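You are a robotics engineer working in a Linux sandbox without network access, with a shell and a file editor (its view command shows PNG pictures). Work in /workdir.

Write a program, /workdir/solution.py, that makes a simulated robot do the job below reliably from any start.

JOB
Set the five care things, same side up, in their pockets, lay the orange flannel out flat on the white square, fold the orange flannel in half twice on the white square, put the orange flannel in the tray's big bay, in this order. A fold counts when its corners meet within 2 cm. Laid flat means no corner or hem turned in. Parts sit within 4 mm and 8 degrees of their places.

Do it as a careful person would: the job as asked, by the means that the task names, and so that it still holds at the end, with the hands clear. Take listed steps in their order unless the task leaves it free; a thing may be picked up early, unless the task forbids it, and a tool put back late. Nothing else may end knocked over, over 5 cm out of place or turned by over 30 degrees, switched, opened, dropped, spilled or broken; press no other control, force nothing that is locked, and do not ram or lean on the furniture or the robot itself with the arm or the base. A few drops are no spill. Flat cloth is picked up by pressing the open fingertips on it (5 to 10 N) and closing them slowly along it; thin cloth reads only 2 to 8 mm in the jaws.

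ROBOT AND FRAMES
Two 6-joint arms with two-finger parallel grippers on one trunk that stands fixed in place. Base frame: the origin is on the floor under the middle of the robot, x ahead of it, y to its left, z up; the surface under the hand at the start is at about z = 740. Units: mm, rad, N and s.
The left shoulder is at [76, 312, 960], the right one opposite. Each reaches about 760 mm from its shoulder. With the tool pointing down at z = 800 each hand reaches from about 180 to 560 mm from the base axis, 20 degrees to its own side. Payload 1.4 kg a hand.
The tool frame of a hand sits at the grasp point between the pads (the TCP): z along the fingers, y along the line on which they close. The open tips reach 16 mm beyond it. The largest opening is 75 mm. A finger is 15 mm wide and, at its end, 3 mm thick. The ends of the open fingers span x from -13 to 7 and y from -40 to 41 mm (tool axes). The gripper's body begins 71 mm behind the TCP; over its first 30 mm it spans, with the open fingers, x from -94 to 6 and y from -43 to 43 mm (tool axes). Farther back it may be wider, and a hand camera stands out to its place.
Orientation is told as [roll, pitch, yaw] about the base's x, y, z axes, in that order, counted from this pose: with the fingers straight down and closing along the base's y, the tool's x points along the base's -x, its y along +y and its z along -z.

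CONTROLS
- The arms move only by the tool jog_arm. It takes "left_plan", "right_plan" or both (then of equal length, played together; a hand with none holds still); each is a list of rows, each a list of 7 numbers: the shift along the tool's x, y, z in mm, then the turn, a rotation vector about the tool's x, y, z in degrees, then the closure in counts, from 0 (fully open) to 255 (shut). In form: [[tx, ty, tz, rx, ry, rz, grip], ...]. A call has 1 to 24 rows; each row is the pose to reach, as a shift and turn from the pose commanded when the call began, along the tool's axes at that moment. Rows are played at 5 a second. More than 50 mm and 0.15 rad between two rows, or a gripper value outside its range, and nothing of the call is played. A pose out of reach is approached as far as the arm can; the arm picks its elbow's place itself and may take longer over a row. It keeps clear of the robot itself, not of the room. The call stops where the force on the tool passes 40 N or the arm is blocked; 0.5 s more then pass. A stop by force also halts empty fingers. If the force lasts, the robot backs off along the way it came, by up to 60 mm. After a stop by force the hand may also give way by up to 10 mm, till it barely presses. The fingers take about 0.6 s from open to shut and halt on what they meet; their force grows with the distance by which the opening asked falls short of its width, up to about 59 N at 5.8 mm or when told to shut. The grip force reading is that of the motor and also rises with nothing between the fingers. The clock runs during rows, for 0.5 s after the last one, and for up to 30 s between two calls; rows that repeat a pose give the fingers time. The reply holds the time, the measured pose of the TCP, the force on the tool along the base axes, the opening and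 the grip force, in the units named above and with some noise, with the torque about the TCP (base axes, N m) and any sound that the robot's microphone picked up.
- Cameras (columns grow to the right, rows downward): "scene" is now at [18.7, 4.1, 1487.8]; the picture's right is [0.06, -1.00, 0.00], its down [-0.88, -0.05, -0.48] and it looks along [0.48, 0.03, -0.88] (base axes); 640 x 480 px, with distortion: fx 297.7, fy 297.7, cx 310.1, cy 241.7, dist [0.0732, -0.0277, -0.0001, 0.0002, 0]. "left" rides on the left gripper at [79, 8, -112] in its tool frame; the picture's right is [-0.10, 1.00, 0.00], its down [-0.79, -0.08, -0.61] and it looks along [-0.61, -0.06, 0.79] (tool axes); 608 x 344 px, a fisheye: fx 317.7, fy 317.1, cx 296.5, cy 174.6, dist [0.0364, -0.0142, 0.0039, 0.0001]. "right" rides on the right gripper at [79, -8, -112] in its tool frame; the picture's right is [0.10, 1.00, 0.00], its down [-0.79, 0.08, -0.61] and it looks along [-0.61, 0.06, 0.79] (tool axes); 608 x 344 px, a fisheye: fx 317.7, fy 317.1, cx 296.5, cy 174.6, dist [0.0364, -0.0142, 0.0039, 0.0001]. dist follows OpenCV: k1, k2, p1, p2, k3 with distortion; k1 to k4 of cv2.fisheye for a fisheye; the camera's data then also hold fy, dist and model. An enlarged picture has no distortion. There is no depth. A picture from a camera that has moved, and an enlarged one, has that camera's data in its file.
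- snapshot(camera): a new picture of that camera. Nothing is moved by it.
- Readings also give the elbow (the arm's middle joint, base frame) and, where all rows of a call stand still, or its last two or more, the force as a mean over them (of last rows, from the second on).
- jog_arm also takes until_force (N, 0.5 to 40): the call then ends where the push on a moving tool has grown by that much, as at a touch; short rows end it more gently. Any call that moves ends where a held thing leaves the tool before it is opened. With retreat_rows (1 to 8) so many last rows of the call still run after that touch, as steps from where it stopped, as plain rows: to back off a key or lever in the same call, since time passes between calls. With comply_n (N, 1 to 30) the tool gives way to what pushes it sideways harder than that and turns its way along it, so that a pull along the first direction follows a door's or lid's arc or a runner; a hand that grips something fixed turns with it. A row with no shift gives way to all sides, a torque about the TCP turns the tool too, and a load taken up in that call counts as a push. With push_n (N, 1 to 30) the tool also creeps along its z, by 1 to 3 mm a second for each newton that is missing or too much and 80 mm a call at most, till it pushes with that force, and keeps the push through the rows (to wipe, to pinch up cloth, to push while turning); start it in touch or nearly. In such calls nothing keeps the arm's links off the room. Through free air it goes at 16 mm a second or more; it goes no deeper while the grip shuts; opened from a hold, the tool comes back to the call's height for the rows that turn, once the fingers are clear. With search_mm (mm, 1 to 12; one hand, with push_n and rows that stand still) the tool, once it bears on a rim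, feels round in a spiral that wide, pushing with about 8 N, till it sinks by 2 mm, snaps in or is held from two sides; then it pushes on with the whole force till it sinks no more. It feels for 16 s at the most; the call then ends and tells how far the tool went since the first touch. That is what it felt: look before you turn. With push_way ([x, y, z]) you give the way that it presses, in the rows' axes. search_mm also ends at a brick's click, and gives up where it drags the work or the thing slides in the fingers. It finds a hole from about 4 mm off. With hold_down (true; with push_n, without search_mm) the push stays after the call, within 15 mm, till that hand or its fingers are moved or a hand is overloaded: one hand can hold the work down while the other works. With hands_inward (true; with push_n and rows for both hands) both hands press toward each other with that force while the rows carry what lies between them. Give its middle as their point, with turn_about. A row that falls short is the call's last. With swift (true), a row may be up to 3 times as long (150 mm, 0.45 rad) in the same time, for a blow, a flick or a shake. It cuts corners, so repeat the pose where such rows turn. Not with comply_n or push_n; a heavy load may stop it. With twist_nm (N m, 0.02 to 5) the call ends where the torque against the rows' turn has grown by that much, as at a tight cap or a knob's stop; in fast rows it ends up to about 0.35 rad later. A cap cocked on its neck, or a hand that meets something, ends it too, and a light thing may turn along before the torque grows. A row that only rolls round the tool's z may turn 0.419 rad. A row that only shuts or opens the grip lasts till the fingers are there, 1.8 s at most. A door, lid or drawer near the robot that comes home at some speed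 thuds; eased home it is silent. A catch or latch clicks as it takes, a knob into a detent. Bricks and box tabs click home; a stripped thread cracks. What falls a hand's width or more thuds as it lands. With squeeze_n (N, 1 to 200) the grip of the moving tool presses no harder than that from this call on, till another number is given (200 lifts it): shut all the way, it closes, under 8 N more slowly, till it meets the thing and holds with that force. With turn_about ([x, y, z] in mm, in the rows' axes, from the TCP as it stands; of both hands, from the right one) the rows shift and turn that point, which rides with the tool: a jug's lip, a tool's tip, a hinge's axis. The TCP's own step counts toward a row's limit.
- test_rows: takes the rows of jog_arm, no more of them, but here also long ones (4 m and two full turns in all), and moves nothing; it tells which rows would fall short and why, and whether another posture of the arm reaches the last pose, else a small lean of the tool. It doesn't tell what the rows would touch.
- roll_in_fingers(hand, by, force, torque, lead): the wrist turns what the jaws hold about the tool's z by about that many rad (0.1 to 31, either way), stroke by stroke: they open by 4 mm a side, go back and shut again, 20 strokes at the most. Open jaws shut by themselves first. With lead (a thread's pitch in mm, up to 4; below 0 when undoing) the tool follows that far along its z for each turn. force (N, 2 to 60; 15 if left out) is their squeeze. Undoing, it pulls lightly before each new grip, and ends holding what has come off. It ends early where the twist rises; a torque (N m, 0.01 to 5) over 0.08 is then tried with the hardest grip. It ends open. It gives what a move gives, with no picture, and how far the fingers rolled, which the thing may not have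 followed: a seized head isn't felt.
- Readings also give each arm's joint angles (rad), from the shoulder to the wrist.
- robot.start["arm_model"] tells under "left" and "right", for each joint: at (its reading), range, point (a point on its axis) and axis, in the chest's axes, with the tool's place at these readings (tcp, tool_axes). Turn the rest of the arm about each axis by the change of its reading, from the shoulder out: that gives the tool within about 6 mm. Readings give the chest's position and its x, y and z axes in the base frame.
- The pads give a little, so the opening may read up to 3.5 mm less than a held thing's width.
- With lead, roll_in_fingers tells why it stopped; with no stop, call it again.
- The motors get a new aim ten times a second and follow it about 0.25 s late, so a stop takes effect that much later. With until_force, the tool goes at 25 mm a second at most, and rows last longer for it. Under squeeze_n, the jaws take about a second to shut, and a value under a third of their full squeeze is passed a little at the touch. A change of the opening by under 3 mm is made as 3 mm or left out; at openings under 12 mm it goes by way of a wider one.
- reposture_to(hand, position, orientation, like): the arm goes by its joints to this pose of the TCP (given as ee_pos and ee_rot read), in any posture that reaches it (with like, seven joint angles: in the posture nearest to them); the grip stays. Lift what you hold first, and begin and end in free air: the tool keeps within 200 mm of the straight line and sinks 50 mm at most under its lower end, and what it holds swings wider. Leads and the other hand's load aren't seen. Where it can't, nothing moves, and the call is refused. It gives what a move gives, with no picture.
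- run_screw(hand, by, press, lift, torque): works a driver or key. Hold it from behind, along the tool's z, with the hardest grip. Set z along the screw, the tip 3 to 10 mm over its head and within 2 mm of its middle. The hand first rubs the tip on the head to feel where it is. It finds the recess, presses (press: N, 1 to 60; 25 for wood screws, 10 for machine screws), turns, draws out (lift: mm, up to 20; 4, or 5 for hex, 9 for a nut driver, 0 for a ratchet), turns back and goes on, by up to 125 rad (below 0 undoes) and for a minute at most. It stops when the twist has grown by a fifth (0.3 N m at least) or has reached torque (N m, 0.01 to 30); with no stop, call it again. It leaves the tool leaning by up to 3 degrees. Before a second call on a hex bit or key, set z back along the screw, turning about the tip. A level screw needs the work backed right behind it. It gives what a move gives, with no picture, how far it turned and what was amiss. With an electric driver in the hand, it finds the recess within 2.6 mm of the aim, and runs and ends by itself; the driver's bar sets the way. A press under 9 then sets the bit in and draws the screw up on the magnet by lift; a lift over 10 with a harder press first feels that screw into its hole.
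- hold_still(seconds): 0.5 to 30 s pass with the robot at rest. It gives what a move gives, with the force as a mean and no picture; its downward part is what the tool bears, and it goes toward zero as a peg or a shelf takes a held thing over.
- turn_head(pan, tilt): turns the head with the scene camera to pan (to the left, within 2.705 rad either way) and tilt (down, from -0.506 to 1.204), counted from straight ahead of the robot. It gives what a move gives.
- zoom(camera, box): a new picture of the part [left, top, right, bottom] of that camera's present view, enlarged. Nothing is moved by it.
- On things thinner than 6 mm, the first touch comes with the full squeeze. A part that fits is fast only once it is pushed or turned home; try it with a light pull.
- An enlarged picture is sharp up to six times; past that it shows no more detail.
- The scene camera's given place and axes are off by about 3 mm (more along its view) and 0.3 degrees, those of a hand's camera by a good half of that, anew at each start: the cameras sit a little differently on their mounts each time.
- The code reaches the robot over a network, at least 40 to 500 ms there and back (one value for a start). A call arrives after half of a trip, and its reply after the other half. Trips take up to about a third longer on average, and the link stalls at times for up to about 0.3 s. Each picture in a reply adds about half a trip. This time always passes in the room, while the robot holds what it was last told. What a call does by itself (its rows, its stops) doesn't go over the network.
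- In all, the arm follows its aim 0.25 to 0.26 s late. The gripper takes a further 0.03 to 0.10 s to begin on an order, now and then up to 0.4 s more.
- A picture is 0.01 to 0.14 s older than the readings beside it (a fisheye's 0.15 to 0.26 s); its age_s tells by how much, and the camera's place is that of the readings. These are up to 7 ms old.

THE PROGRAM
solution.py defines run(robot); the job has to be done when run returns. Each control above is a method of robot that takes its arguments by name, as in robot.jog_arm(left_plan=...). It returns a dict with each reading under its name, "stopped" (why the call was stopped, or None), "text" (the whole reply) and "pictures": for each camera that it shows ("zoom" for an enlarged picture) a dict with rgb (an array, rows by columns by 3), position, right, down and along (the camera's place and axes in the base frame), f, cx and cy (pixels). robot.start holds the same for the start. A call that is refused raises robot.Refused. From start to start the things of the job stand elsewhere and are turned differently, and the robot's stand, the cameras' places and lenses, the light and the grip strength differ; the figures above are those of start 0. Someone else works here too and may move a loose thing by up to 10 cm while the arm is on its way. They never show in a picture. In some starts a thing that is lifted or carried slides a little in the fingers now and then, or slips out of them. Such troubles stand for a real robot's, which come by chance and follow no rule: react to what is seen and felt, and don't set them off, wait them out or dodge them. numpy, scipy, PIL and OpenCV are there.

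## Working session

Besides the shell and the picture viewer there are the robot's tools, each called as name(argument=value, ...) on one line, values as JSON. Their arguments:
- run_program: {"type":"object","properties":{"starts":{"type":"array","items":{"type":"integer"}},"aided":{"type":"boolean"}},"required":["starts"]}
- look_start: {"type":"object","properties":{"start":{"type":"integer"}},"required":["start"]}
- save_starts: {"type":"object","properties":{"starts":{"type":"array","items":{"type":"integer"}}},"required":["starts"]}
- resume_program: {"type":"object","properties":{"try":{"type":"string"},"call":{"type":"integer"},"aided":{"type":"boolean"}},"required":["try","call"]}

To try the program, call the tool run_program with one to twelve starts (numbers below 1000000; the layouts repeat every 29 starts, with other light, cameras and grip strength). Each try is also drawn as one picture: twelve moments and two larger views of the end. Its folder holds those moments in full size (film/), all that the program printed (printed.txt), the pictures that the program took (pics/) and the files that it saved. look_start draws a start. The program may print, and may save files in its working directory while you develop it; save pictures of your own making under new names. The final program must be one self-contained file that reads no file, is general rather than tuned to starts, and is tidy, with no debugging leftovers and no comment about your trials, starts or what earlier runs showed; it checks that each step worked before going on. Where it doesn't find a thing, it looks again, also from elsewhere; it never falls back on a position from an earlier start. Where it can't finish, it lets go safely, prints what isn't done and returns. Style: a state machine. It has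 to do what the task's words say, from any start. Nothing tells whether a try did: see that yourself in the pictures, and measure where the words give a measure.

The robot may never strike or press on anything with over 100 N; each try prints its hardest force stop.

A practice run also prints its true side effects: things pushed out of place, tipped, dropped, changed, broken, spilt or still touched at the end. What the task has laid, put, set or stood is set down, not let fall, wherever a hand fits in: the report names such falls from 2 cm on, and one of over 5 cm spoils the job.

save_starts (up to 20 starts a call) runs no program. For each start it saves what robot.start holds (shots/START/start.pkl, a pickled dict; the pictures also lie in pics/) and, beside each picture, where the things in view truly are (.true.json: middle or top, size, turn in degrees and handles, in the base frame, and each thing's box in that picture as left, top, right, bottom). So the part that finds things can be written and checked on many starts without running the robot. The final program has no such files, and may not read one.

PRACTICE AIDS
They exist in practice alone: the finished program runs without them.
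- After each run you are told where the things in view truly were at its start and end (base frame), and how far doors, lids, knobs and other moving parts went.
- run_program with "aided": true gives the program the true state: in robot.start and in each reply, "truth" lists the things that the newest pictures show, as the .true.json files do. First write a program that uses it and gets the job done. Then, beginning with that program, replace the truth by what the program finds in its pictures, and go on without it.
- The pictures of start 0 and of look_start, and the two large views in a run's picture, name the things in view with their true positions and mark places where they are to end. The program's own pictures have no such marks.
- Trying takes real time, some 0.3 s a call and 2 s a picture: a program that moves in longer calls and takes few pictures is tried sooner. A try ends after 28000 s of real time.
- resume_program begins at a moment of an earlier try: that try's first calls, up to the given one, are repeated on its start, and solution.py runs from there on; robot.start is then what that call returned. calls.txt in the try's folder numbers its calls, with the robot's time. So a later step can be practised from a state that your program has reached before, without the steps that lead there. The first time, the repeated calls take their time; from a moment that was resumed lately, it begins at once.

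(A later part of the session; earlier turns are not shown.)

View /workdir/v/o.png

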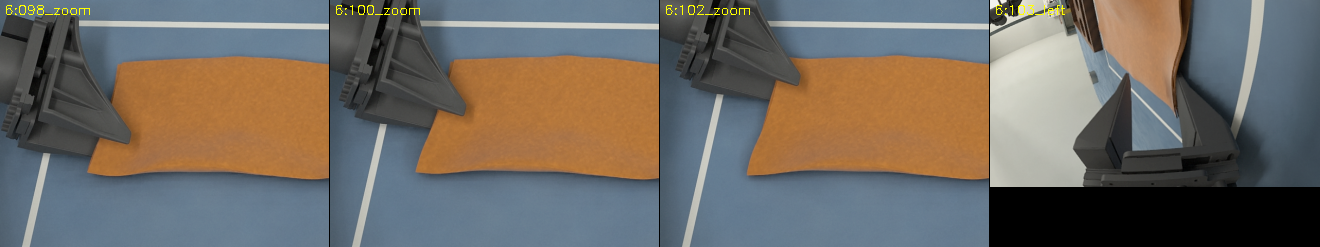

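```bash
cd /workdir && wc -l src/*.py dev/*.py | tail -60 && cat src/k_flannel.py src/l_folder.py
```

```text
   174 src/c_edges.py
   122 src/d_shapes.py
   286 src/e_arm.py
   177 src/f_scene.py
   369 src/g_plan.py
   123 src/h_survey.py
   168 src/i_hands.py
   213 src/j_porter.py
    94 src/k_flannel.py
   186 src/l_folder.py
   114 src/z_main.py
    10 dev/c1.py
    22 dev/c2.py
    40 dev/data.py
    26 dev/dry.py
     7 dev/e10.py
     4 dev/e11.py
    22 dev/e12.py
    20 dev/e2.py
    19 dev/e3.py
    27 dev/e4.py
    21 dev/e5.py
    20 dev/e6.py
    12 dev/e7.py
    12 dev/e8.py
    12 dev/e9.py
    25 dev/exp_head.py
     2 dev/fake.py
    20 dev/handfit.py
    12 dev/l1.py
     7 dev/l2.py
    11 dev/l3.py
    10 dev/l4.py
    16 dev/l5.py
     4 dev/l6.py
    10 dev/l7.py
    69 dev/log0.py
   557 dev/logger.py
     1 dev/main.py
    18 dev/multi.py
    63 dev/old_kin.py
    22 dev/plan_all.py
    19 dev/shape.py
    15 dev/show.py
    15 dev/show2.py
     7 dev/t1.py
    22 dev/t10.py
    21 dev/t2.py
    17 dev/t3.py
    40 dev/t4.py
    47 dev/t5.py
    17 dev/t6.py
    30 dev/t7.py
     3 dev/t8.py
     9 dev/t9.py
    27 dev/things.py
    11 dev/trace.py
    20 dev/util.py
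     8 dev/x1.py
  3671 total
def level(point, height=0.0):
    return np.array([point[0], point[1], TABLE + height])


def toward(angle):
    return rot_z(angle)[:, 0]


def angle_of(way):
    return math.atan2(way[1], way[0])


def across(way):
    """The level direction to the left of this one."""
    return np.cross(UP, way)


def enclosed(polygons):
    following = np.roll(polygons, -1, -2)
    return 0.5 * (polygons[..., 0] * following[..., 1] - polygons[..., 1] * following[..., 0]).sum(-1)


class Flannel:
    """The flannel as one picture shows it.

    outline: its edge, laid on the table; rim: the part of that which nothing hides;
    corners: the four that span most of it, near right, far right, far left and near left."""

    SIDE = 252.0
    CORNERS = np.array([[-1, -1, 0], [1, -1, 0], [1, 1, 0], [-1, 1, 0]]) / 2

    def __init__(self, view, height=1.5):
        self.view, mask = view, cloth_mask(view)
        contours = cv2.findContours(cv2.morphologyEx(mask, cv2.MORPH_OPEN, np.ones((3, 3))), cv2.RETR_EXTERNAL, cv2.CHAIN_APPROX_NONE)[0]
        contours = sorted((c[:, 0].astype(float) for c in contours if len(c) > 120), key=len, reverse=True)
        if not contours:
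            raise Trouble("the flannel is not to be seen")
        colours = tints(view)
        grey = np.uint8((colours[..., 1] < -0.13) & (colours[..., 2] < 0) & (mask == 0)) * 255
        hidden = cv2.morphologyEx(grey, cv2.MORPH_OPEN, np.ones((7, 7))) | getattr(view, "hidden", 0)
        pixels = np.vstack(contours)
        self.seen = view.inside(pixels, 3) & (sample(cv2.dilate(hidden, np.ones((9, 9))), pixels) == 0)
        self.points = view.on_plane(pixels, TABLE + height) - UP * height
        self.outline, self.rim = self.points[:len(contours[0])], self.points[self.seen]
        self.area = abs(enclosed(self.outline))
        self.corners = self.widest_corners()
        self.middle = self.corners.mean(0)

    def widest_corners(self):
        hull = cv2.approxPolyDP(cv2.convexHull(np.float32(self.outline[:, :2])), 0.8, True)[:, 0].astype(float)
        if len(hull) < 4:
            raise Trouble("the flannel is not to be seen")
        quads = hull[np.array(list(itertools.combinations(range(len(hull)), 4)))]
        quad = quads[np.abs(enclosed(quads)).argmax()]
        quad = quad if enclosed(quad) > 0 else quad[::-1]
        quad = max((np.roll(quad, i, 0) for i in range(4)), key=lambda q: (q * self.CORNERS[:, :2]).sum())
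        return np.array([level(corner) for corner in quad])

    def edge(self, first, last, reach=14.0):
        """The straight edge near the line between two points: its two ends, and the share of it that is seen."""
        length, way = np.linalg.norm(last - first), unit(last - first)
        s, d = (self.rim - first) @ way / length, (self.rim - first) @ across(way)
        near = (s > 0.05) & (s < 0.95) & (np.abs(d) < reach * 1.5)
        terms, d, ends = np.stack([1 - s[near], s[near]], 1), d[near], np.zeros(2)
        for scale in (reach, reach / 2, reach / 4, 2.0, 1.5):
            weighted = terms.T / (1 + ((d - terms @ ends) / scale) ** 2) ** 2
            ends = np.linalg.solve(weighted @ terms + 0.2 * np.array([[1.1, -1], [-1, 1.1]]), weighted @ d)
        share = len(np.unique((s[near][np.abs(d - terms @ ends) < 3] * 20).astype(int))) / 18
        return first + across(way) * ends[0], last + across(way) * ends[1], share

    def corner(self, near, outward, reach=30.0):
        """The corner near a point that sticks out in the given direction; None if it doesn't show."""
        close = np.linalg.norm(self.points - near, axis=1) < reach
        best = np.where(close, self.points @ outward, -np.inf).argmax()
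        found = close[best] and self.seen[best] and np.linalg.norm(self.points[best] - near) < reach - 3
        return self.points[best] if found else None

    @property
    def sides(self):
        return np.linalg.norm(self.corners - np.roll(self.corners, -1, 0), axis=1)

    @property
    def diagonals(self):
        return np.linalg.norm(self.corners[:2] - self.corners[2:], axis=1)

    @property
    def turn(self):
        offsets = self.corners - self.middle
        return math.atan2(np.cross(self.CORNERS, offsets)[:, 2].sum(), (self.CORNERS * offsets).sum())

    def is_flat(self, slack):
        """Whether it lies spread out, short of its full size by no more than the slack."""
        return (self.sides.min() > self.SIDE - slack and self.diagonals.min() > (self.SIDE - slack) * math.sqrt(2)
                and self.area > (self.SIDE - slack) ** 2)
def fingertips(point, height, yaw, tilt=0.0, lean=0.0):
    R = tool_axes(yaw, tilt, lean)
    return pose(R, level(point, height) - R @ TIP)


def scoop(point, height, heading, dip, opening=3.0):
    """The tool's pose with one finger under the other, pointing down by the dip, and the lower tip at the point."""
    middle = toward(heading) * math.sin(dip) * opening / 2
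    return fingertips(point + middle, height + math.cos(dip) * opening / 2, heading + math.pi / 2, 0, dip - math.pi / 2)


TOW = ((0, 1), (0.22, 0.92), (0.44, 0.77), (0.66, 0.53), (0.85, 0.26), (1, 0))


class Folder:
    """Spreads the flannel and folds it."""

    INSET, PINCH, PINCH_FORCE, HANG = 25.0, 55.0, 10, 150.0

    def __init__(self, hands, head):
        self.hands, self.head, self.table = hands, head, hands.table
        self.left, self.right = hands.arms
        square = self.table.square
        yaw, middle = wrap(yaw_of(square), math.pi / 2), square[:3, 3]
        self.place = flat_pose(*(middle[:2] + np.clip([380, 130] - middle[:2], -18, 18)), yaw)
        self.crease = level([np.clip(350, middle[0] - 130, middle[0] + 10), self.place[1, 3]])
        self.floor = {arm: 0.0 for arm in hands.arms}

    def look(self):
        """The flannel from above."""
        rough = Flannel(self.head.overview(), 4.0)
        low, high = rough.outline.min(0) - 25, rough.outline.max(0) + 25
        flannel = Flannel(self.head.close_up([level([x, y]) for x in (low[0], high[0]) for y in (low[1], high[1])]))
        note('flannel', flannel.corners[:, :2].round(), flannel.sides.round(), flannel.diagonals.round(), round(flannel.area ** 0.5), true_cloth())  #D
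        return flannel

    def clear(self, arm, tool, opening):
        """Whether the arm reaches the pose, with the hand clear of all but the table and the flannel."""
        points = apply(tool, hand_points(opening))
        return arm.comfortable(tool) and self.table.clearance(points[points[:, 2] > TABLE + 12], "cloth") > 4

    def stroke(self, arm, start, end):
        """The plainest way to draw the flannel from one point to another with the fingertips; None if there is none."""
        options = itertools.product((0, 0.4, -0.4, 0.9, -0.9, 1.4, -1.4), np.arange(-0.3, 0.8, 0.1))
        for roll, tilt in sorted(options, key=lambda option: abs(option[0]) / 3 + abs(option[1])):
            yaw = arm.bearing((start + end) / 2) + roll
            if all(self.clear(arm, fingertips(point, height, yaw, tilt), 8) for point in (start, end) for height in (0, 50)):
                return Drag(arm, fingertips(start, 0, yaw, tilt), end - start, 8.0)
        return None

    def on_its_place(self, flannel):
        return np.linalg.norm(flannel.middle - self.place[:3, 3]) < 22 and abs(flannel.turn - yaw_of(self.place)) < 0.14

    def spread(self, flannel):
        """Draw two corners outward: toward their places on the square or, once it lies there, along the slacker diagonal."""
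        corners = flannel.corners
        outward = np.array([unit(unit(corners[i] - corners[i - 1]) + unit(corners[i] - corners[i - 3])) for i in range(4)])
        starts = corners - outward * self.INSET
        if self.on_its_place(flannel):
            first = flannel.diagonals.argmin()
            chosen = (first, first + 2)
            ends = starts + outward * ((Flannel.SIDE * math.sqrt(2) - flannel.diagonals[first]) / 2 + 7)
        else:
            ends = apply(self.place, Flannel.CORNERS * (Flannel.SIDE - self.INSET * math.sqrt(2)))
            need = ((ends - starts) * outward).sum(1)
            chosen = (need[:2].argmax(), 2 + need[2:].argmax())
        drags = [self.stroke(arm, starts[i], ends[i]) for arm, i in zip((self.right, self.left), chosen)]
        note('spread', chosen, [drag and (drag.tool[:2, 3].round().tolist(), drag.shift[:2].round().tolist()) for drag in drags])  #D
        if not any(drags):
            raise Trouble("the flannel is out of reach")
        self.hands.draw([drag for drag in drags if drag], 4)

    def pinch(self, arm, near, far, inset, yaw, tilt):
        """Pinch the flannel up between two corners, by the inset inside their edge."""
        inward = toward(yaw) * -arm.sign
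        arm.grip = counts(self.PINCH)
        self.hands.travel({arm: fingertips((near + far) / 2 + inward * inset, 55, yaw, tilt)}, 4)
        flannel, along = Flannel(arm.picture()), unit(far - near)
        seen = [flannel.corner(corner, sense * along - inward) for corner, sense in ((near, -1), (far, 1))]
        note('corners', arm.side, [c is not None and (c - k)[:2].round(1).tolist() for c, k in zip(seen, (near, far))])  #D
        if seen[0] is None or seen[1] is None:
            raise Trouble("the flannel is not where it was")
        options = self.hands.press({arm: fingertips(np.mean(seen, 0) + inward * inset, 0, yaw, tilt)}, self.PINCH_FORCE)
        self.floor[arm] = arm.tip[2] - TABLE
        stopped = arm.set_opening(0, 16, 2, squeeze_n=200, **options)
        for _ in range(2):
            stopped = stopped and arm.set_opening(0, 4, 2, **options)
        note('pinched', arm.side, arm.tip, arm.opening, stopped)  #D
        self.check_hold(arm)

    def check_hold(self, *arms):
        for arm in arms:
            if not 1.0 < arm.opening < 10:
                raise Trouble(f"the flannel is not in the {arm.side} hand")

    def ridge_end(self, arm, middle, span, yaw, height, tilt, lean=0.0):
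        """A hand's pose at its end of the ridge, leaning outward as far as its reach demands."""
        point = middle + toward(yaw) * arm.sign * span / 2
        tools = [fingertips(point, height + self.floor[arm], yaw, tilt, -more) for more in np.arange(lean, max(lean, 0.8) + 0.01, 0.04)]
        return next((tool for tool in tools if arm.comfortable(tool)), tools[-1])

    def move_ridge(self, stations, step, rest):
        stopped = self.hands.together({arm: [station[arm] for station in stations] for arm in self.hands.arms}, step, rest)
        self.check_hold(*self.hands.arms)
        if stopped:
            raise Trouble(stopped)

    def fold_once(self, flannel):
        """Lift the flannel by both ends of its middle line and lay it down doubled, the crease toward the robot.
        The left hand keeps its hold, with one finger under the crease."""
        left, right, corners = self.left, self.right, flannel.corners
        yaw = angle_of(corners[2:].sum(0) - corners[:2].sum(0))
        end = corners[:2].mean(0) + toward(yaw) * 15
        tilts = {right: right.least_tilt([level(end, 0), level(end, 135)], yaw, least=0.25) or 0.6, left: -0.1}
        self.pinch(right, corners[0], corners[1], 15, yaw, tilts[right])
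        self.pinch(left, corners[3], corners[2], 19, yaw, tilts[left])
        ridge, middle = (left.tip - right.tip) * [1, 1, 0], (left.tip + right.tip) / 2
        yaw, span, last_yaw = angle_of(ridge), np.linalg.norm(ridge) + 5, yaw_of(self.place) + math.pi / 2
        outward, last_tilts = self.place[:3, 0], {right: 0.25, left: 0.0}
        self.hands.lift_off(self.hands.arms, 20)
        self.move_ridge([{arm: self.ridge_end(arm, middle, span, yaw, self.HANG, tilts[arm]) for arm in tilts}], 14, 1)
        top = self.crease + outward * self.HANG
        self.move_ridge([{arm: self.ridge_end(arm, middle + (top - middle) * s, span, yaw + (last_yaw - yaw) * s, self.HANG,
                                              tilts[arm] + (last_tilts[arm] - tilts[arm]) * s) for arm in tilts}
                         for s in np.linspace(0.2, 1, 5)], 14, 4)
        self.move_ridge([{arm: self.ridge_end(arm, top - outward * self.HANG * s, span, last_yaw, 6 + 117 * up, last_tilts[arm],
                                              s * math.pi / 4 * (arm is left)) for arm in tilts} for s, up in TOW], 10, 2)
        right.set_opening(30, 4, 2)
        right.move(shifted(right.tool, UP * 52 - outward * 10), step=10)
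        self.hands.park(right)

    def work_jaws(self, arm, point, height, heading, dip, opening, rows=5):
        """Open or shut the jaws while the lower fingertip stays where it is."""
        openings = np.linspace(arm.opening, opening, rows + 1)[[*range(1, rows + 1), rows, rows]]
        poses = arm.poses([arm.need_joints(scoop(point, height, heading, dip, max(3.0, gap))) for gap in openings])
        arm.play(poses, [counts(gap) for gap in openings], squeeze_n=200)

    def hem(self, flannel):
        """The right and the left corner of the doubled flannel's hems."""
        right = flannel.corner(self.crease + self.place[:3, :3] @ [125, -126, 0], self.place[:3, :3] @ [1, -1, 0], 60)
        if right is None:
            raise Trouble("the flannel's first fold has failed")
        first, last, share = flannel.edge(right, right + self.place[:3, 1] * Flannel.SIDE, 25)
        note('hem', right, first, last, share, true_cloth())  #D
        return right, right + unit(last - right) * Flannel.SIDE

    def fold_again(self):
        """Slide the left hand's lower finger along under the strip's end, clamp it there and turn it over like a page."""
        arm, dip, low = self.left, math.pi / 4, 4 + self.floor[self.left]
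        right, left = self.hem(self.look())
        along, start = unit(right - left), level(arm.tip)
        outward = across(along)
        self.work_jaws(arm, start, low, angle_of(outward), dip, 24)
        clamp = left + along * 22 - outward * 48
        turn = clamp + outward * ((start - clamp) @ outward)
        arm.move(*[scoop(start + (turn - start) * s, low, angle_of(outward) - s * math.pi / 2, dip, 24)
                   for s in np.linspace(0.25, 1, 4)], step=16, rest=1)
        arm.move(scoop(clamp, low, angle_of(along), dip, 24), step=6, rest=2)
        self.work_jaws(arm, clamp, low, angle_of(along), dip, 0)
        note('clamp', arm.opening)  #D
        self.check_hold(arm)
        checkpoint('zip')  #D
        self.turn_page()

    def turn_page(self):
        arm = self.left
        right, left = self.hem(self.look())
        along, start = unit(right - left), level(arm.tip)
        radius = ((left + right) / 2 - start) @ along
        end = start + along * 2 * radius
        heading = angle_of(along)
        last_dip = next((dip for dip in np.radians(np.arange(100, 40, -5)) if self.clear(arm, scoop(end, 12, heading, dip), 16)), 0.8)
        note('page', start, radius, (left - start) @ across(along), math.degrees(last_dip))  #D

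        def station(s):
            reach = radius - 3 * math.sin(math.pi * s)
            point = start + along * (radius - reach * math.cos(math.pi * s))
            dip = math.pi / 4 + (last_dip - math.pi / 4) * min(1, 1.3 * s)
            return scoop(point, self.floor[arm] + 5 + 6 * s + reach * math.sin(math.pi * s), heading, dip)

        arm.move(*map(station, np.arange(1, 17) / 16), step=14, rest=2)
        self.check_hold(arm)
        note('held', arm.tip - end)  #D
        arm.set_opening(16, 4, 2)
        arm.move(shifted(arm.tool, along * 30 + UP * 22), step=8)
        self.hands.park(arm)
```

```bash
cd /workdir && cat src/e_arm.py src/i_hands.py
```

```text
class Trouble(Exception):
    """A step could not be done."""


def counts(opening):
    return float(np.clip(255 * (1 - opening / 75.0), 0, 255))


TIP = np.array([3.0, 0.0, 16.0])


def tips_at(point, yaw, tilt=0.0):
    """The tool's pose with the middle between the fingertips at the point."""
    R = tool_axes(yaw, tilt)
    return pose(R, np.asarray(point, float) - R @ TIP)


class Arm:
    """One arm. Its readings are off by unknown joint and mount errors, which it learns from its
    camera; all poses given to it and by it are the corrected ones."""

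    SPREAD = np.array([0.03] * 6 + [7.0] * 3 + [2.0] * 3 + [0.003] * 3)
    FRICTION = np.array([0.002, 0.006, 0.005, 0.009, 0.01, 0.01])

    def __init__(self, link, side):
        self.link, self.side = link, side
        self.sign = 1 if side == "left" else -1
        self.kin = Kinematics(link.last, side)
        self.errors = np.zeros(len(self.SPREAD))
        self.sightings = []
        self.aim = self.read()
        self.mount = inverse(self.aim) @ View(link.last["pictures"][side]).T
        self.grip = counts(self.opening)
        self.offset, self.sense, self.table_colour = np.zeros(6), np.ones(6), None
        self.adrift, self.creep = False, -UP

    @property
    def opening(self):
        return self.link.last[self.side + "_opening"]

    @property
    def joints(self):
        return np.array(self.link.last[self.side + "_joint angles"])[self.kin.used]

    @property
    def force(self):
        last = self.link.last
        return np.array(last.get(self.side + "_mean force", last[self.side + "_contact_force"]))

    @property
    def tip(self):
        return apply(self.tool, TIP)

    def down(self):
        """The way down, in the axes of the next call's rows."""
        return (-self.aim[2, :3]).round(4).tolist()

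    def read(self):
        return reading_pose(self.link.last, self.side)

    def allow_for_creep(self):
        """A push moves the commanded pose on by a length that only the readings show."""
        self.aim = shifted(self.aim, self.creep * (self.creep @ (self.read()[:3, 3] - self.aim[:3, 3])))

    def renew_aim(self):
        """Stops and pushes leave the commanded pose uncertain; a move to a pose named outright makes it known again."""
        like = np.array(self.link.last[self.side + "_joint angles"], float)
        angles = Rotation.from_matrix(self.aim[:3, :3] @ TOOL_DOWN).as_euler("xyz")
        try:
            self.link.call("reposture_to", hand=self.side, position=self.aim[:3, 3].tolist(), orientation=angles.tolist(),
                           like=like.tolist())
        except self.link.robot.Refused as refusal:
            note('REFUSED', refusal)  #D
            return
        self.adrift = False

    def sag(self, q):
        """How the wrist gives under the gripper's weight."""
        T, points, axes = self.kin.chain(q)
        moments = (np.cross(points[5] + 40 * T[:3, 2] - points, -UP) * axes).sum(1)
        return moments * np.array([0, 0, 0, 8e-5, 4e-5, 0])

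    def correction(self, q, errors, sag=None):
        sag = self.sag(q) if sag is None else sag
        return pose(np.eye(3), errors[6:9]) @ self.kin.forward(q + errors[:6] + sag) @ inverse(self.kin.forward(q))

    @property
    def tool(self):
        return self.correction(self.joints, self.errors) @ self.read()

    def true_mount(self, errors):
        return nudged(self.mount, errors[9:])

    def picture(self):
        """A picture from the hand's camera, with its best known pose and the gripper masked."""
        view = View(self.link.call("snapshot", camera=self.side)["pictures"][self.side])
        view.joints, view.read = self.joints, view.T @ inverse(self.mount)
        view.mount = self.mount
        view.hidden = gripper_mask(view, self.opening)
        view.table = self.table_colour = table_colour(view, self.table_colour)
        self.place(view)
        return view

    def place(self, view):
        view.tool = self.correction(view.joints, self.errors) @ view.read
        view.T = view.tool @ self.true_mount(self.errors)

    def learn(self, view, camera, info):
        """Take in a measured camera pose (info: its weight, for shifts and turns about the tool)."""
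        spread = np.linalg.inv(info + 1e-6 * np.eye(6)) * 2 + np.diag([0.7] * 3 + [0.002] * 3) ** 2
        weight = np.linalg.cholesky(np.linalg.inv(spread)).T
        self.sightings.append((view.joints, self.sag(view.joints), view.read, camera, view.tool[:3, 3], weight))
        self.sightings = self.sightings[:8] + self.sightings[8:][-14:]
        for _ in range(2):
            info, pull = np.diag(self.SPREAD ** -2), -self.errors / self.SPREAD ** 2
            for q, sag, read, camera, about, weight in self.sightings:
                tool = self.correction(q, self.errors, sag) @ read
                expected = tool @ self.true_mount(self.errors)
                step = camera @ inverse(expected)
                miss = weight @ np.concatenate([apply(step, about) - about, rotvec(step[:3, :3])])
                R, lever = tool[:3, :3], about - expected[:3, 3]
                J = np.zeros((6, len(self.errors)))
                J[:, :6] = self.kin.jacobian(q + self.errors[:6])[1]
                J[:3, 6:9], J[:3, 9:12], J[3:, 12:] = np.eye(3), R, R
                J[:3, 12:] = np.cross(R.T, lever).T
                J = weight @ J
                trust = 1 / (1 + miss @ miss / 36) if len(self.sightings) > 3 else 1.0
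                info += trust * J.T @ J
                pull += trust * J.T @ miss
            self.errors = self.errors + np.linalg.solve(info, pull)

    def joints_for(self, goal):
        """The joint readings at which the tool truly stands at the goal, or None."""
        q = self.kin.solve(shifted(goal, -self.errors[6:9]), 0.1)
        if q is None:
            return None
        q = q - self.errors[:6] - self.sag(q)
        return q if q[2] > 0.3 and self.kin.within(q, 0.015) else None

    def bearing(self, point):
        return math.atan2(point[1] - self.kin.foot[1], point[0] - self.kin.foot[0])

    def easy_joints(self, goal, bend=0.55):
        """The joint angles at the goal if it is in reach with room to spare in the elbow and the wrist."""
        q = self.kin.solve(shifted(goal, -self.errors[6:9]))
        if q is None:
            return None
        q = q - self.errors[:6]
        return q if q[2] > bend and self.kin.within(q, 0.07) else None

    def comfortable(self, goal, bend=0.62):
        return self.easy_joints(goal, bend) is not None

    def least_tilt(self, points, yaw, most=0.85, least=0.0):
        """The smallest tilt about the level closing line at which the fingertips reach all the points."""
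        for tilt in np.arange(least, most + 0.01, 0.05):
            if all(self.comfortable(tips_at(p, yaw, tilt)) for p in points):
                return tilt
        return None

    def aim_joints(self):
        q = self.kin.solve(self.aim, 0.1)
        return self.joints if q is None else q

    def true_pose(self, q):
        return self.correction(q, self.errors) @ self.kin.forward(q)

    def path(self, goals, step, count=None, after=None):
        """Joint readings along straight lines through the goals, about `step` mm apart."""
        q0 = self.aim_joints() if after is None else after
        p0 = self.true_pose(q0)[:3, 3]
        rows = []
        for goal in goals:
            q1 = self.need_joints(goal)
            turns = [self.kin.forward(q0 + (q1 - q0) * s)[:3, :3] for s in np.linspace(0, 1, 5)]
            turn = 4 * max(np.linalg.norm(rotvec(a.T @ b)) for a, b in zip(turns, turns[1:]))
            n = count or max(1, math.ceil(np.linalg.norm(goal[:3, 3] - p0) / step), math.ceil(turn / min(0.13, step / 200)))
            for s in np.arange(1, n) / n:
                q = q0 + (q1 - q0) * s
                R = self.true_pose(q)[:3, :3]
                straight = self.joints_for(pose(R, p0 + (goal[:3, 3] - p0) * s))
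                rows.append(q if straight is None else straight)
            rows.append(q1)
            q0, p0 = q1, goal[:3, 3]
        return rows

    def poses(self, path):
        """The poses to command for a path, split where a step would be too long for one row."""
        poses, q0, T0 = [], self.aim_joints(), self.aim
        for q in path:
            T = self.kin.forward(q)
            n = max(math.ceil(np.linalg.norm(T[:3, 3] - T0[:3, 3]) / 47),
                    math.ceil(np.linalg.norm(rotvec(T0[:3, :3].T @ T[:3, :3])) / 0.14))
            poses += [self.kin.forward(q0 + (q - q0) * i / n) for i in range(1, n)] + [T]
            q0, T0 = q, T
        return poses

    def rows(self, poses, grips=None):
        grips = [self.grip] * len(poses) if grips is None else grips
        steps = [inverse(self.aim) @ T for T in poses]
        return [[round(float(v), 3) for v in (*D[:3, 3], *np.degrees(rotvec(D[:3, :3])), g)] for D, g in zip(steps, grips)]

    def play(self, poses, grips=None, **options):
        """Command the poses; gives the reason for a stop, if any."""
        return play(self.link, {self: (poses, grips)}, **options)

    def move(self, *goals, step=40.0, rest=0, lead=0.0, **options):
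        path = self.path(goals, step, after=self.aim_joints() - lead)
        poses = self.poses([q + lead for q in path])
        return self.play(poses + poses[-1:] * rest, **options)

    def need_joints(self, goal):
        q = self.joints_for(goal)
        if q is None:
            raise Trouble(f"the {self.side} hand does not reach {np.round(goal[:3, 3])}")
        return q

    def settle(self, goal, onward, tolerance=1.0, tries=4):
        """Come to rest right on the goal, about to go on toward the pose `onward`.

        Friction holds each joint back from its command by an amount that stays the same as long as
        it moves the same way. So the arm takes a run-up, and learns by how much the command must lead."""
        target = self.need_joints(goal)
        way = self.need_joints(between(goal, onward, 10 / np.linalg.norm(onward[:3, 3] - goal[:3, 3]))) - target
        self.sense = np.where(np.abs(way) > 0.0008, np.sign(way), self.sense)
        run_up = self.sense * np.maximum(np.abs(way) * 1.3, self.FRICTION * 2 + 0.005)
        for attempt in range(tries):
            stopped = self.play(self.poses([target + self.lead - run_up * s for s in (1, 1, 0.6, 0.3, 0.1, 0, 0, 0, 0)]))
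            if stopped:
                raise Trouble(stopped)
            reached = self.kin.solve(self.read(), 0.1)
            miss = inverse(goal) @ self.tool
            note('settle', miss[:3, 3], np.degrees(rotvec(miss[:3, :3])), (self.lead * 1000).round(), ((target - reached) * 1000).round(1), self.sense)  #D
            if reached is None or np.linalg.norm(miss[:2, 3]) + 0.4 * abs(miss[2, 3]) + 50 * np.linalg.norm(rotvec(miss[:3, :3])) < tolerance:
                return
            self.offset = self.offset + np.clip(target - reached, -0.03, 0.03) * (0.9 if attempt == 0 else 0.6)

    @property
    def lead(self):
        return self.offset + self.FRICTION * self.sense

    def glide(self, start, goal, step=5.0, rest=2, **options):
        """Go on in a straight line from where the arm has settled."""
        n = max(1, math.ceil(np.linalg.norm(goal[:3, 3] - start[:3, 3]) / step))
        path = [self.need_joints(between(start, goal, min(1, i / n))) + self.lead for i in range(1, n + 1 + rest)]
        return self.play(self.poses(path), **options)

    def set_opening(self, opening, rows=1, rest=1, **options):
        grips = list(np.linspace(self.grip, counts(opening), rows + 1)[1:]) + [counts(opening)] * rest
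        return self.play([self.aim] * len(grips), grips, **options)


def play(link, plans, **options):
    """Play the poses and grips of one arm or of both together, in as many calls as it takes."""
    length = max(len(poses) for poses, _ in plans.values())
    for first in range(0, length, 24):
        rows, ends = {}, {}
        for arm, (poses, grips) in plans.items():
            take = [min(i, len(poses) - 1) for i in range(first, min(length, first + 24))]
            rows[arm.side + "_plan"] = arm.rows([poses[i] for i in take], grips and [grips[i] for i in take])
            ends[arm] = poses[take[-1]]
        reply = link.call("jog_arm", **rows, **options)
        stopped = reply["stopped"] or ("a row fell short" if "hand out of reach" in reply["text"] else None)
        for arm, end in ends.items():
            arm.grip, arm.adrift = rows[arm.side + "_plan"][-1][6], arm.adrift or bool(stopped) or "push_n" in options
            if "push_n" in options:
                arm.creep = arm.aim[:3, :3] @ options["push_way"]
            arm.aim = arm.read() if stopped else end
            if "push_n" in options:
                arm.allow_for_creep()
        if stopped:
            return stopped
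    return None


class Link:
    """The calls to the robot, and its newest readings."""

    def __init__(self, robot):
        self.robot, self.last = robot, robot.start

    def call(self, name, **arguments):
        reply = getattr(self.robot, name)(**arguments)
        if "left_ee_pos" in reply:
            self.last = reply
        return reply
class Hands:
    """Moves of the two arms over the table, and what they learn from their own cameras."""

    TRAVEL = 85.0

    def __init__(self, link, table):
        self.link, self.table = link, table
        self.left, self.right = self.arms = [Arm(link, "left"), Arm(link, "right")]

    @staticmethod
    def parking(arm):
        return pose(tool_axes(arm.sign * 0.6), [225, arm.sign * 565, TABLE + 215])

    @staticmethod
    def lowest(arm, T):
        return apply(T, hand_points(arm.opening))[:, 2].min() - TABLE

    def raised(self, arm, T, height):
        """The pose lifted till no part of the hand is below the height, and drawn in if that is out of reach."""
        lift = UP * max(0.0, height - self.lowest(arm, T))
        inward = unit([*(arm.kin.foot - T[:2, 3]), 0])
        for draw in (0, 15, 30, 50, 80, 120):
            for pitch in (0, 0.15, 0.3, 0.5):
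                goal = nudged(T, [*(lift + inward * draw), *(np.cross(UP, inward) * pitch)])
                if arm.easy_joints(goal, 0.4) is not None:
                    return goal
        return T

    def way_to(self, arm, goal, height=TRAVEL):
        """Poses that lead the empty hand up, across and down to the goal."""
        here = arm.tool
        first, last = self.raised(arm, here, height), self.raised(arm, goal, height)
        a, b = arm.need_joints(first), arm.need_joints(last)
        across = [arm.true_pose(a + (b - a) * s) for s in np.linspace(0, 1, 2 + int(np.abs(b - a).max() / 0.3))[1:-1]]
        return [first] + [self.raised(arm, T, height) for T in across] + [last, goal]

    def travel(self, goals, rest=0, height=TRAVEL):
        """Take one empty hand, or both, to their goals."""
        plans = {}
        for arm, goal in goals.items():
            *way, end = self.way_to(arm, goal, height)
            path = arm.path(way, 45)
            plans[arm] = (arm.poses(path + arm.path([end], 20, after=path[-1])), None)
        stopped = play(self.link, {arm: (poses + poses[-1:] * rest, None) for arm, (poses, _) in plans.items()})
        if stopped:
            raise Trouble(stopped)

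    def park(self, *arms):
        goals = {arm: self.parking(arm) for arm in arms or self.arms
                 if np.linalg.norm(arm.tool[:3, 3] - self.parking(arm)[:3, 3]) > 40}
        if goals:
            self.travel(goals, 1)
        for arm in goals:
            if arm.adrift:
                note('adrift', arm.read()[:3, 3] - arm.aim[:3, 3], np.degrees(rotvec(arm.read()[:3, :3] @ arm.aim[:3, :3].T)))  #D
                arm.renew_aim()
                note('renewed', arm.read()[:3, 3] - arm.aim[:3, 3], np.degrees(rotvec(arm.read()[:3, :3] @ arm.aim[:3, :3].T)), self.link.last['time_s'])  #D

    @staticmethod
    def back_off(arm, length):
        """Draw the fingers back along themselves, and a little up."""
        arm.play([shifted(arm.aim, (UP * 10 - arm.aim[:3, 2] * length) * s) for s in np.linspace(0.25, 1, 4)])

    def together(self, ways, step, rest=0, **options):
        """Move the hands through their goals in step with each other; gives the reason for a stop, if any."""
        count = max(math.ceil(len(arm.path(way, step)) / len(way)) for arm, way in ways.items())
        plans = {arm: arm.poses(arm.path(way, step, count)) for arm, way in ways.items()}
        return play(self.link, {arm: (poses + poses[-1:] * rest, None) for arm, poses in plans.items()}, **options)

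    def press(self, tools, force):
        """Take the hands to just over these poses and press their fingertips down. Gives the options that keep the push."""
        self.travel({arm: shifted(tool, UP * 12) for arm, tool in tools.items()}, 3)
        options = dict(push_n=force, push_way=[0, 0, 1] if len(tools) > 1 else [*tools][0].down())
        aims = {arm: shifted(arm.aim, (tool[:3, 3] - arm.tool[:3, 3]) * [0.8, 0.8, 0]) for arm, tool in tools.items()}
        stopped = play(self.link, {arm: ([aim] * 8, None) for arm, aim in aims.items()}, **options)
        note('pressed', stopped, *[(arm.tip - apply(tool, TIP), arm.force) for arm, tool in tools.items()])  #D
        if stopped:
            raise Trouble(stopped)
        return options

    def draw(self, drags, force):
        """Press with the fingertips of one hand or of both, draw them along the table and lift them."""
        for drag in drags:
            drag.arm.grip = counts(drag.opening)
        options = self.press({drag.arm: drag.tool for drag in drags}, force)
        ends = {drag.arm: shifted(drag.tool, drag.shift + UP * (drag.arm.tool[2, 3] - drag.tool[2, 3])) for drag in drags}
        stopped = self.together({arm: [end] for arm, end in ends.items()}, 8, 3, **options)
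        note('drawn', stopped, *[(arm.tool[:3, 3] - end[:3, 3], arm.force) for arm, end in ends.items()])  #D
        self.lift_off(ends, 55)

    def lift_off(self, arms, height):
        """End a push by going straight up."""
        rises = [*np.arange(8, height, 12), height, height]
        stopped = play(self.link, {arm: ([shifted(arm.aim, UP * rise) for rise in rises], None) for arm in arms})
        for arm in arms:
            arm.allow_for_creep()
        return stopped

    def shove(self, drag):
        """Lower the fingertips behind something, push it along the table and take them away."""
        arm, above = drag.arm, shifted(drag.tool, UP * 30)
        arm.grip = counts(drag.opening)
        self.travel({arm: above})
        arm.settle(above, drag.tool, 3.0, 2)
        view = arm.picture()
        if drag.thing is None:
            self.sight_tray(arm, view)
        elif fit_thing(view, drag.thing.kind, drag.thing.T, (6, 6, 4, 0.02, 0.02, 0.15), 7.0)[1] < 0.3:
            raise Trouble(f"the {drag.thing.kind.name} is not where it was")
        arm.glide(above, drag.tool, until_force=8)
        note('behind', arm.tool[:3, 3] - drag.tool[:3, 3], self.link.last['stopped'])  #D
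        if arm.tool[2, 3] - drag.tool[2, 3] < 7:
            arm.move(shifted(drag.tool, drag.shift), step=8, rest=3, lead=arm.offset, until_force=18 if drag.thing else 32)
        note('shoved', arm.tool[:3, 3] - drag.tool[:3, 3] - drag.shift, self.link.last['stopped'], arm.force)  #D
        back = -unit(drag.shift) * 9
        arm.play([shifted(arm.aim, back + UP * h) for h in (0, 0, 12, 30)])

    def sight_tray(self, arm, view):
        camera = self.sight(arm, view, Edges())
        if camera is None:
            raise Trouble("the tray is not where it was")
        return camera

    def sight(self, arm, view, tape=TAPE, rough=False):
        """Measure the camera's pose against the tray and the square, and learn from it.
        Gives the measured pose, or None if too little of them was matched."""
        table = self.table
        hidden = hide_things(view, table.things, 12 if rough else 5)
        hidden |= cloth_mask(view, 4)

        def model(_, camera):
            return tape.moved(table.square) + tray_edges(table.tray, camera).moved(table.tray)

        def camera(x):
            return nudged(view.T, x, view.tool[:3, 3])

        spread = np.array([8, 8, 8, 0.06, 0.06, 0.06]) * (1 if rough else 0.4)
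        reaches = (20, 16, 12) * rough + (10, 7, 5, 4, 3, 2, 1.5, 1, 1)
        x, info, share, count = fit_edges([(view, model, hidden)], lambda x, _: (np.eye(4), camera(x)), np.zeros(6),
                                          lambda x: x / spread, reaches)
        note('sight', arm.side, x[:3], np.degrees(x[3:]), share, count)  #D
        if share < (0.55 if len(tape) else 0.4) or count < 60:
            return None
        measured = camera(x)
        arm.learn(view, measured, info)
        arm.place(view)
        return measured

    def calibrate(self, arm):
        """Look at the tray and the square from several postures, to learn the arm's errors."""
        square, tray = self.table.square[:3, 3], self.table.tray[:3, 3]
        own, other = (square, tray) if arm is self.left else (tray, square)
        middle = (2 * square + tray) / 3 if arm is self.left else (2 * square + tray) / 3 - [60, 0, 0]
        stations = [(own, 0, 0, 170), (own, -1.0, 0, 120), (own, 1.0, 0.1, 120), (own, 0.2, 0.45, 100),
                    (middle, 0.9 * arm.sign, 0, 110), (middle, -0.5 * arm.sign, 0.3, 110), (own, -0.3, -0.1, 150),
                    (own, 0.5, 0.2, 190), (own, -0.5, 0.2, 140)]
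        for target, roll, tilt, height in stations:
            heading = arm.bearing(target) + roll
            goal = pose(tool_axes(heading, tilt), target + rot_z(heading) @ [-70 - 150 * tilt, 0, height])
            inward = unit([*(arm.kin.foot - goal[:2, 3]), 0])
            goals = [shifted(goal, inward * d) for d in range(0, 200, 25)]
            goal = next((T for T in goals if arm.comfortable(T) and T[0, 3] > 230), None)
            if goal is not None and len(arm.sightings) < 6:
                self.travel({arm: goal}, 4, 100)
                self.sight(arm, arm.picture(), rough=len(arm.sightings) < 3)
        self.park(arm)
        if len(arm.sightings) < 3:
            raise Trouble(f"the {arm.side} hand's camera does not find the tray or the square")
```

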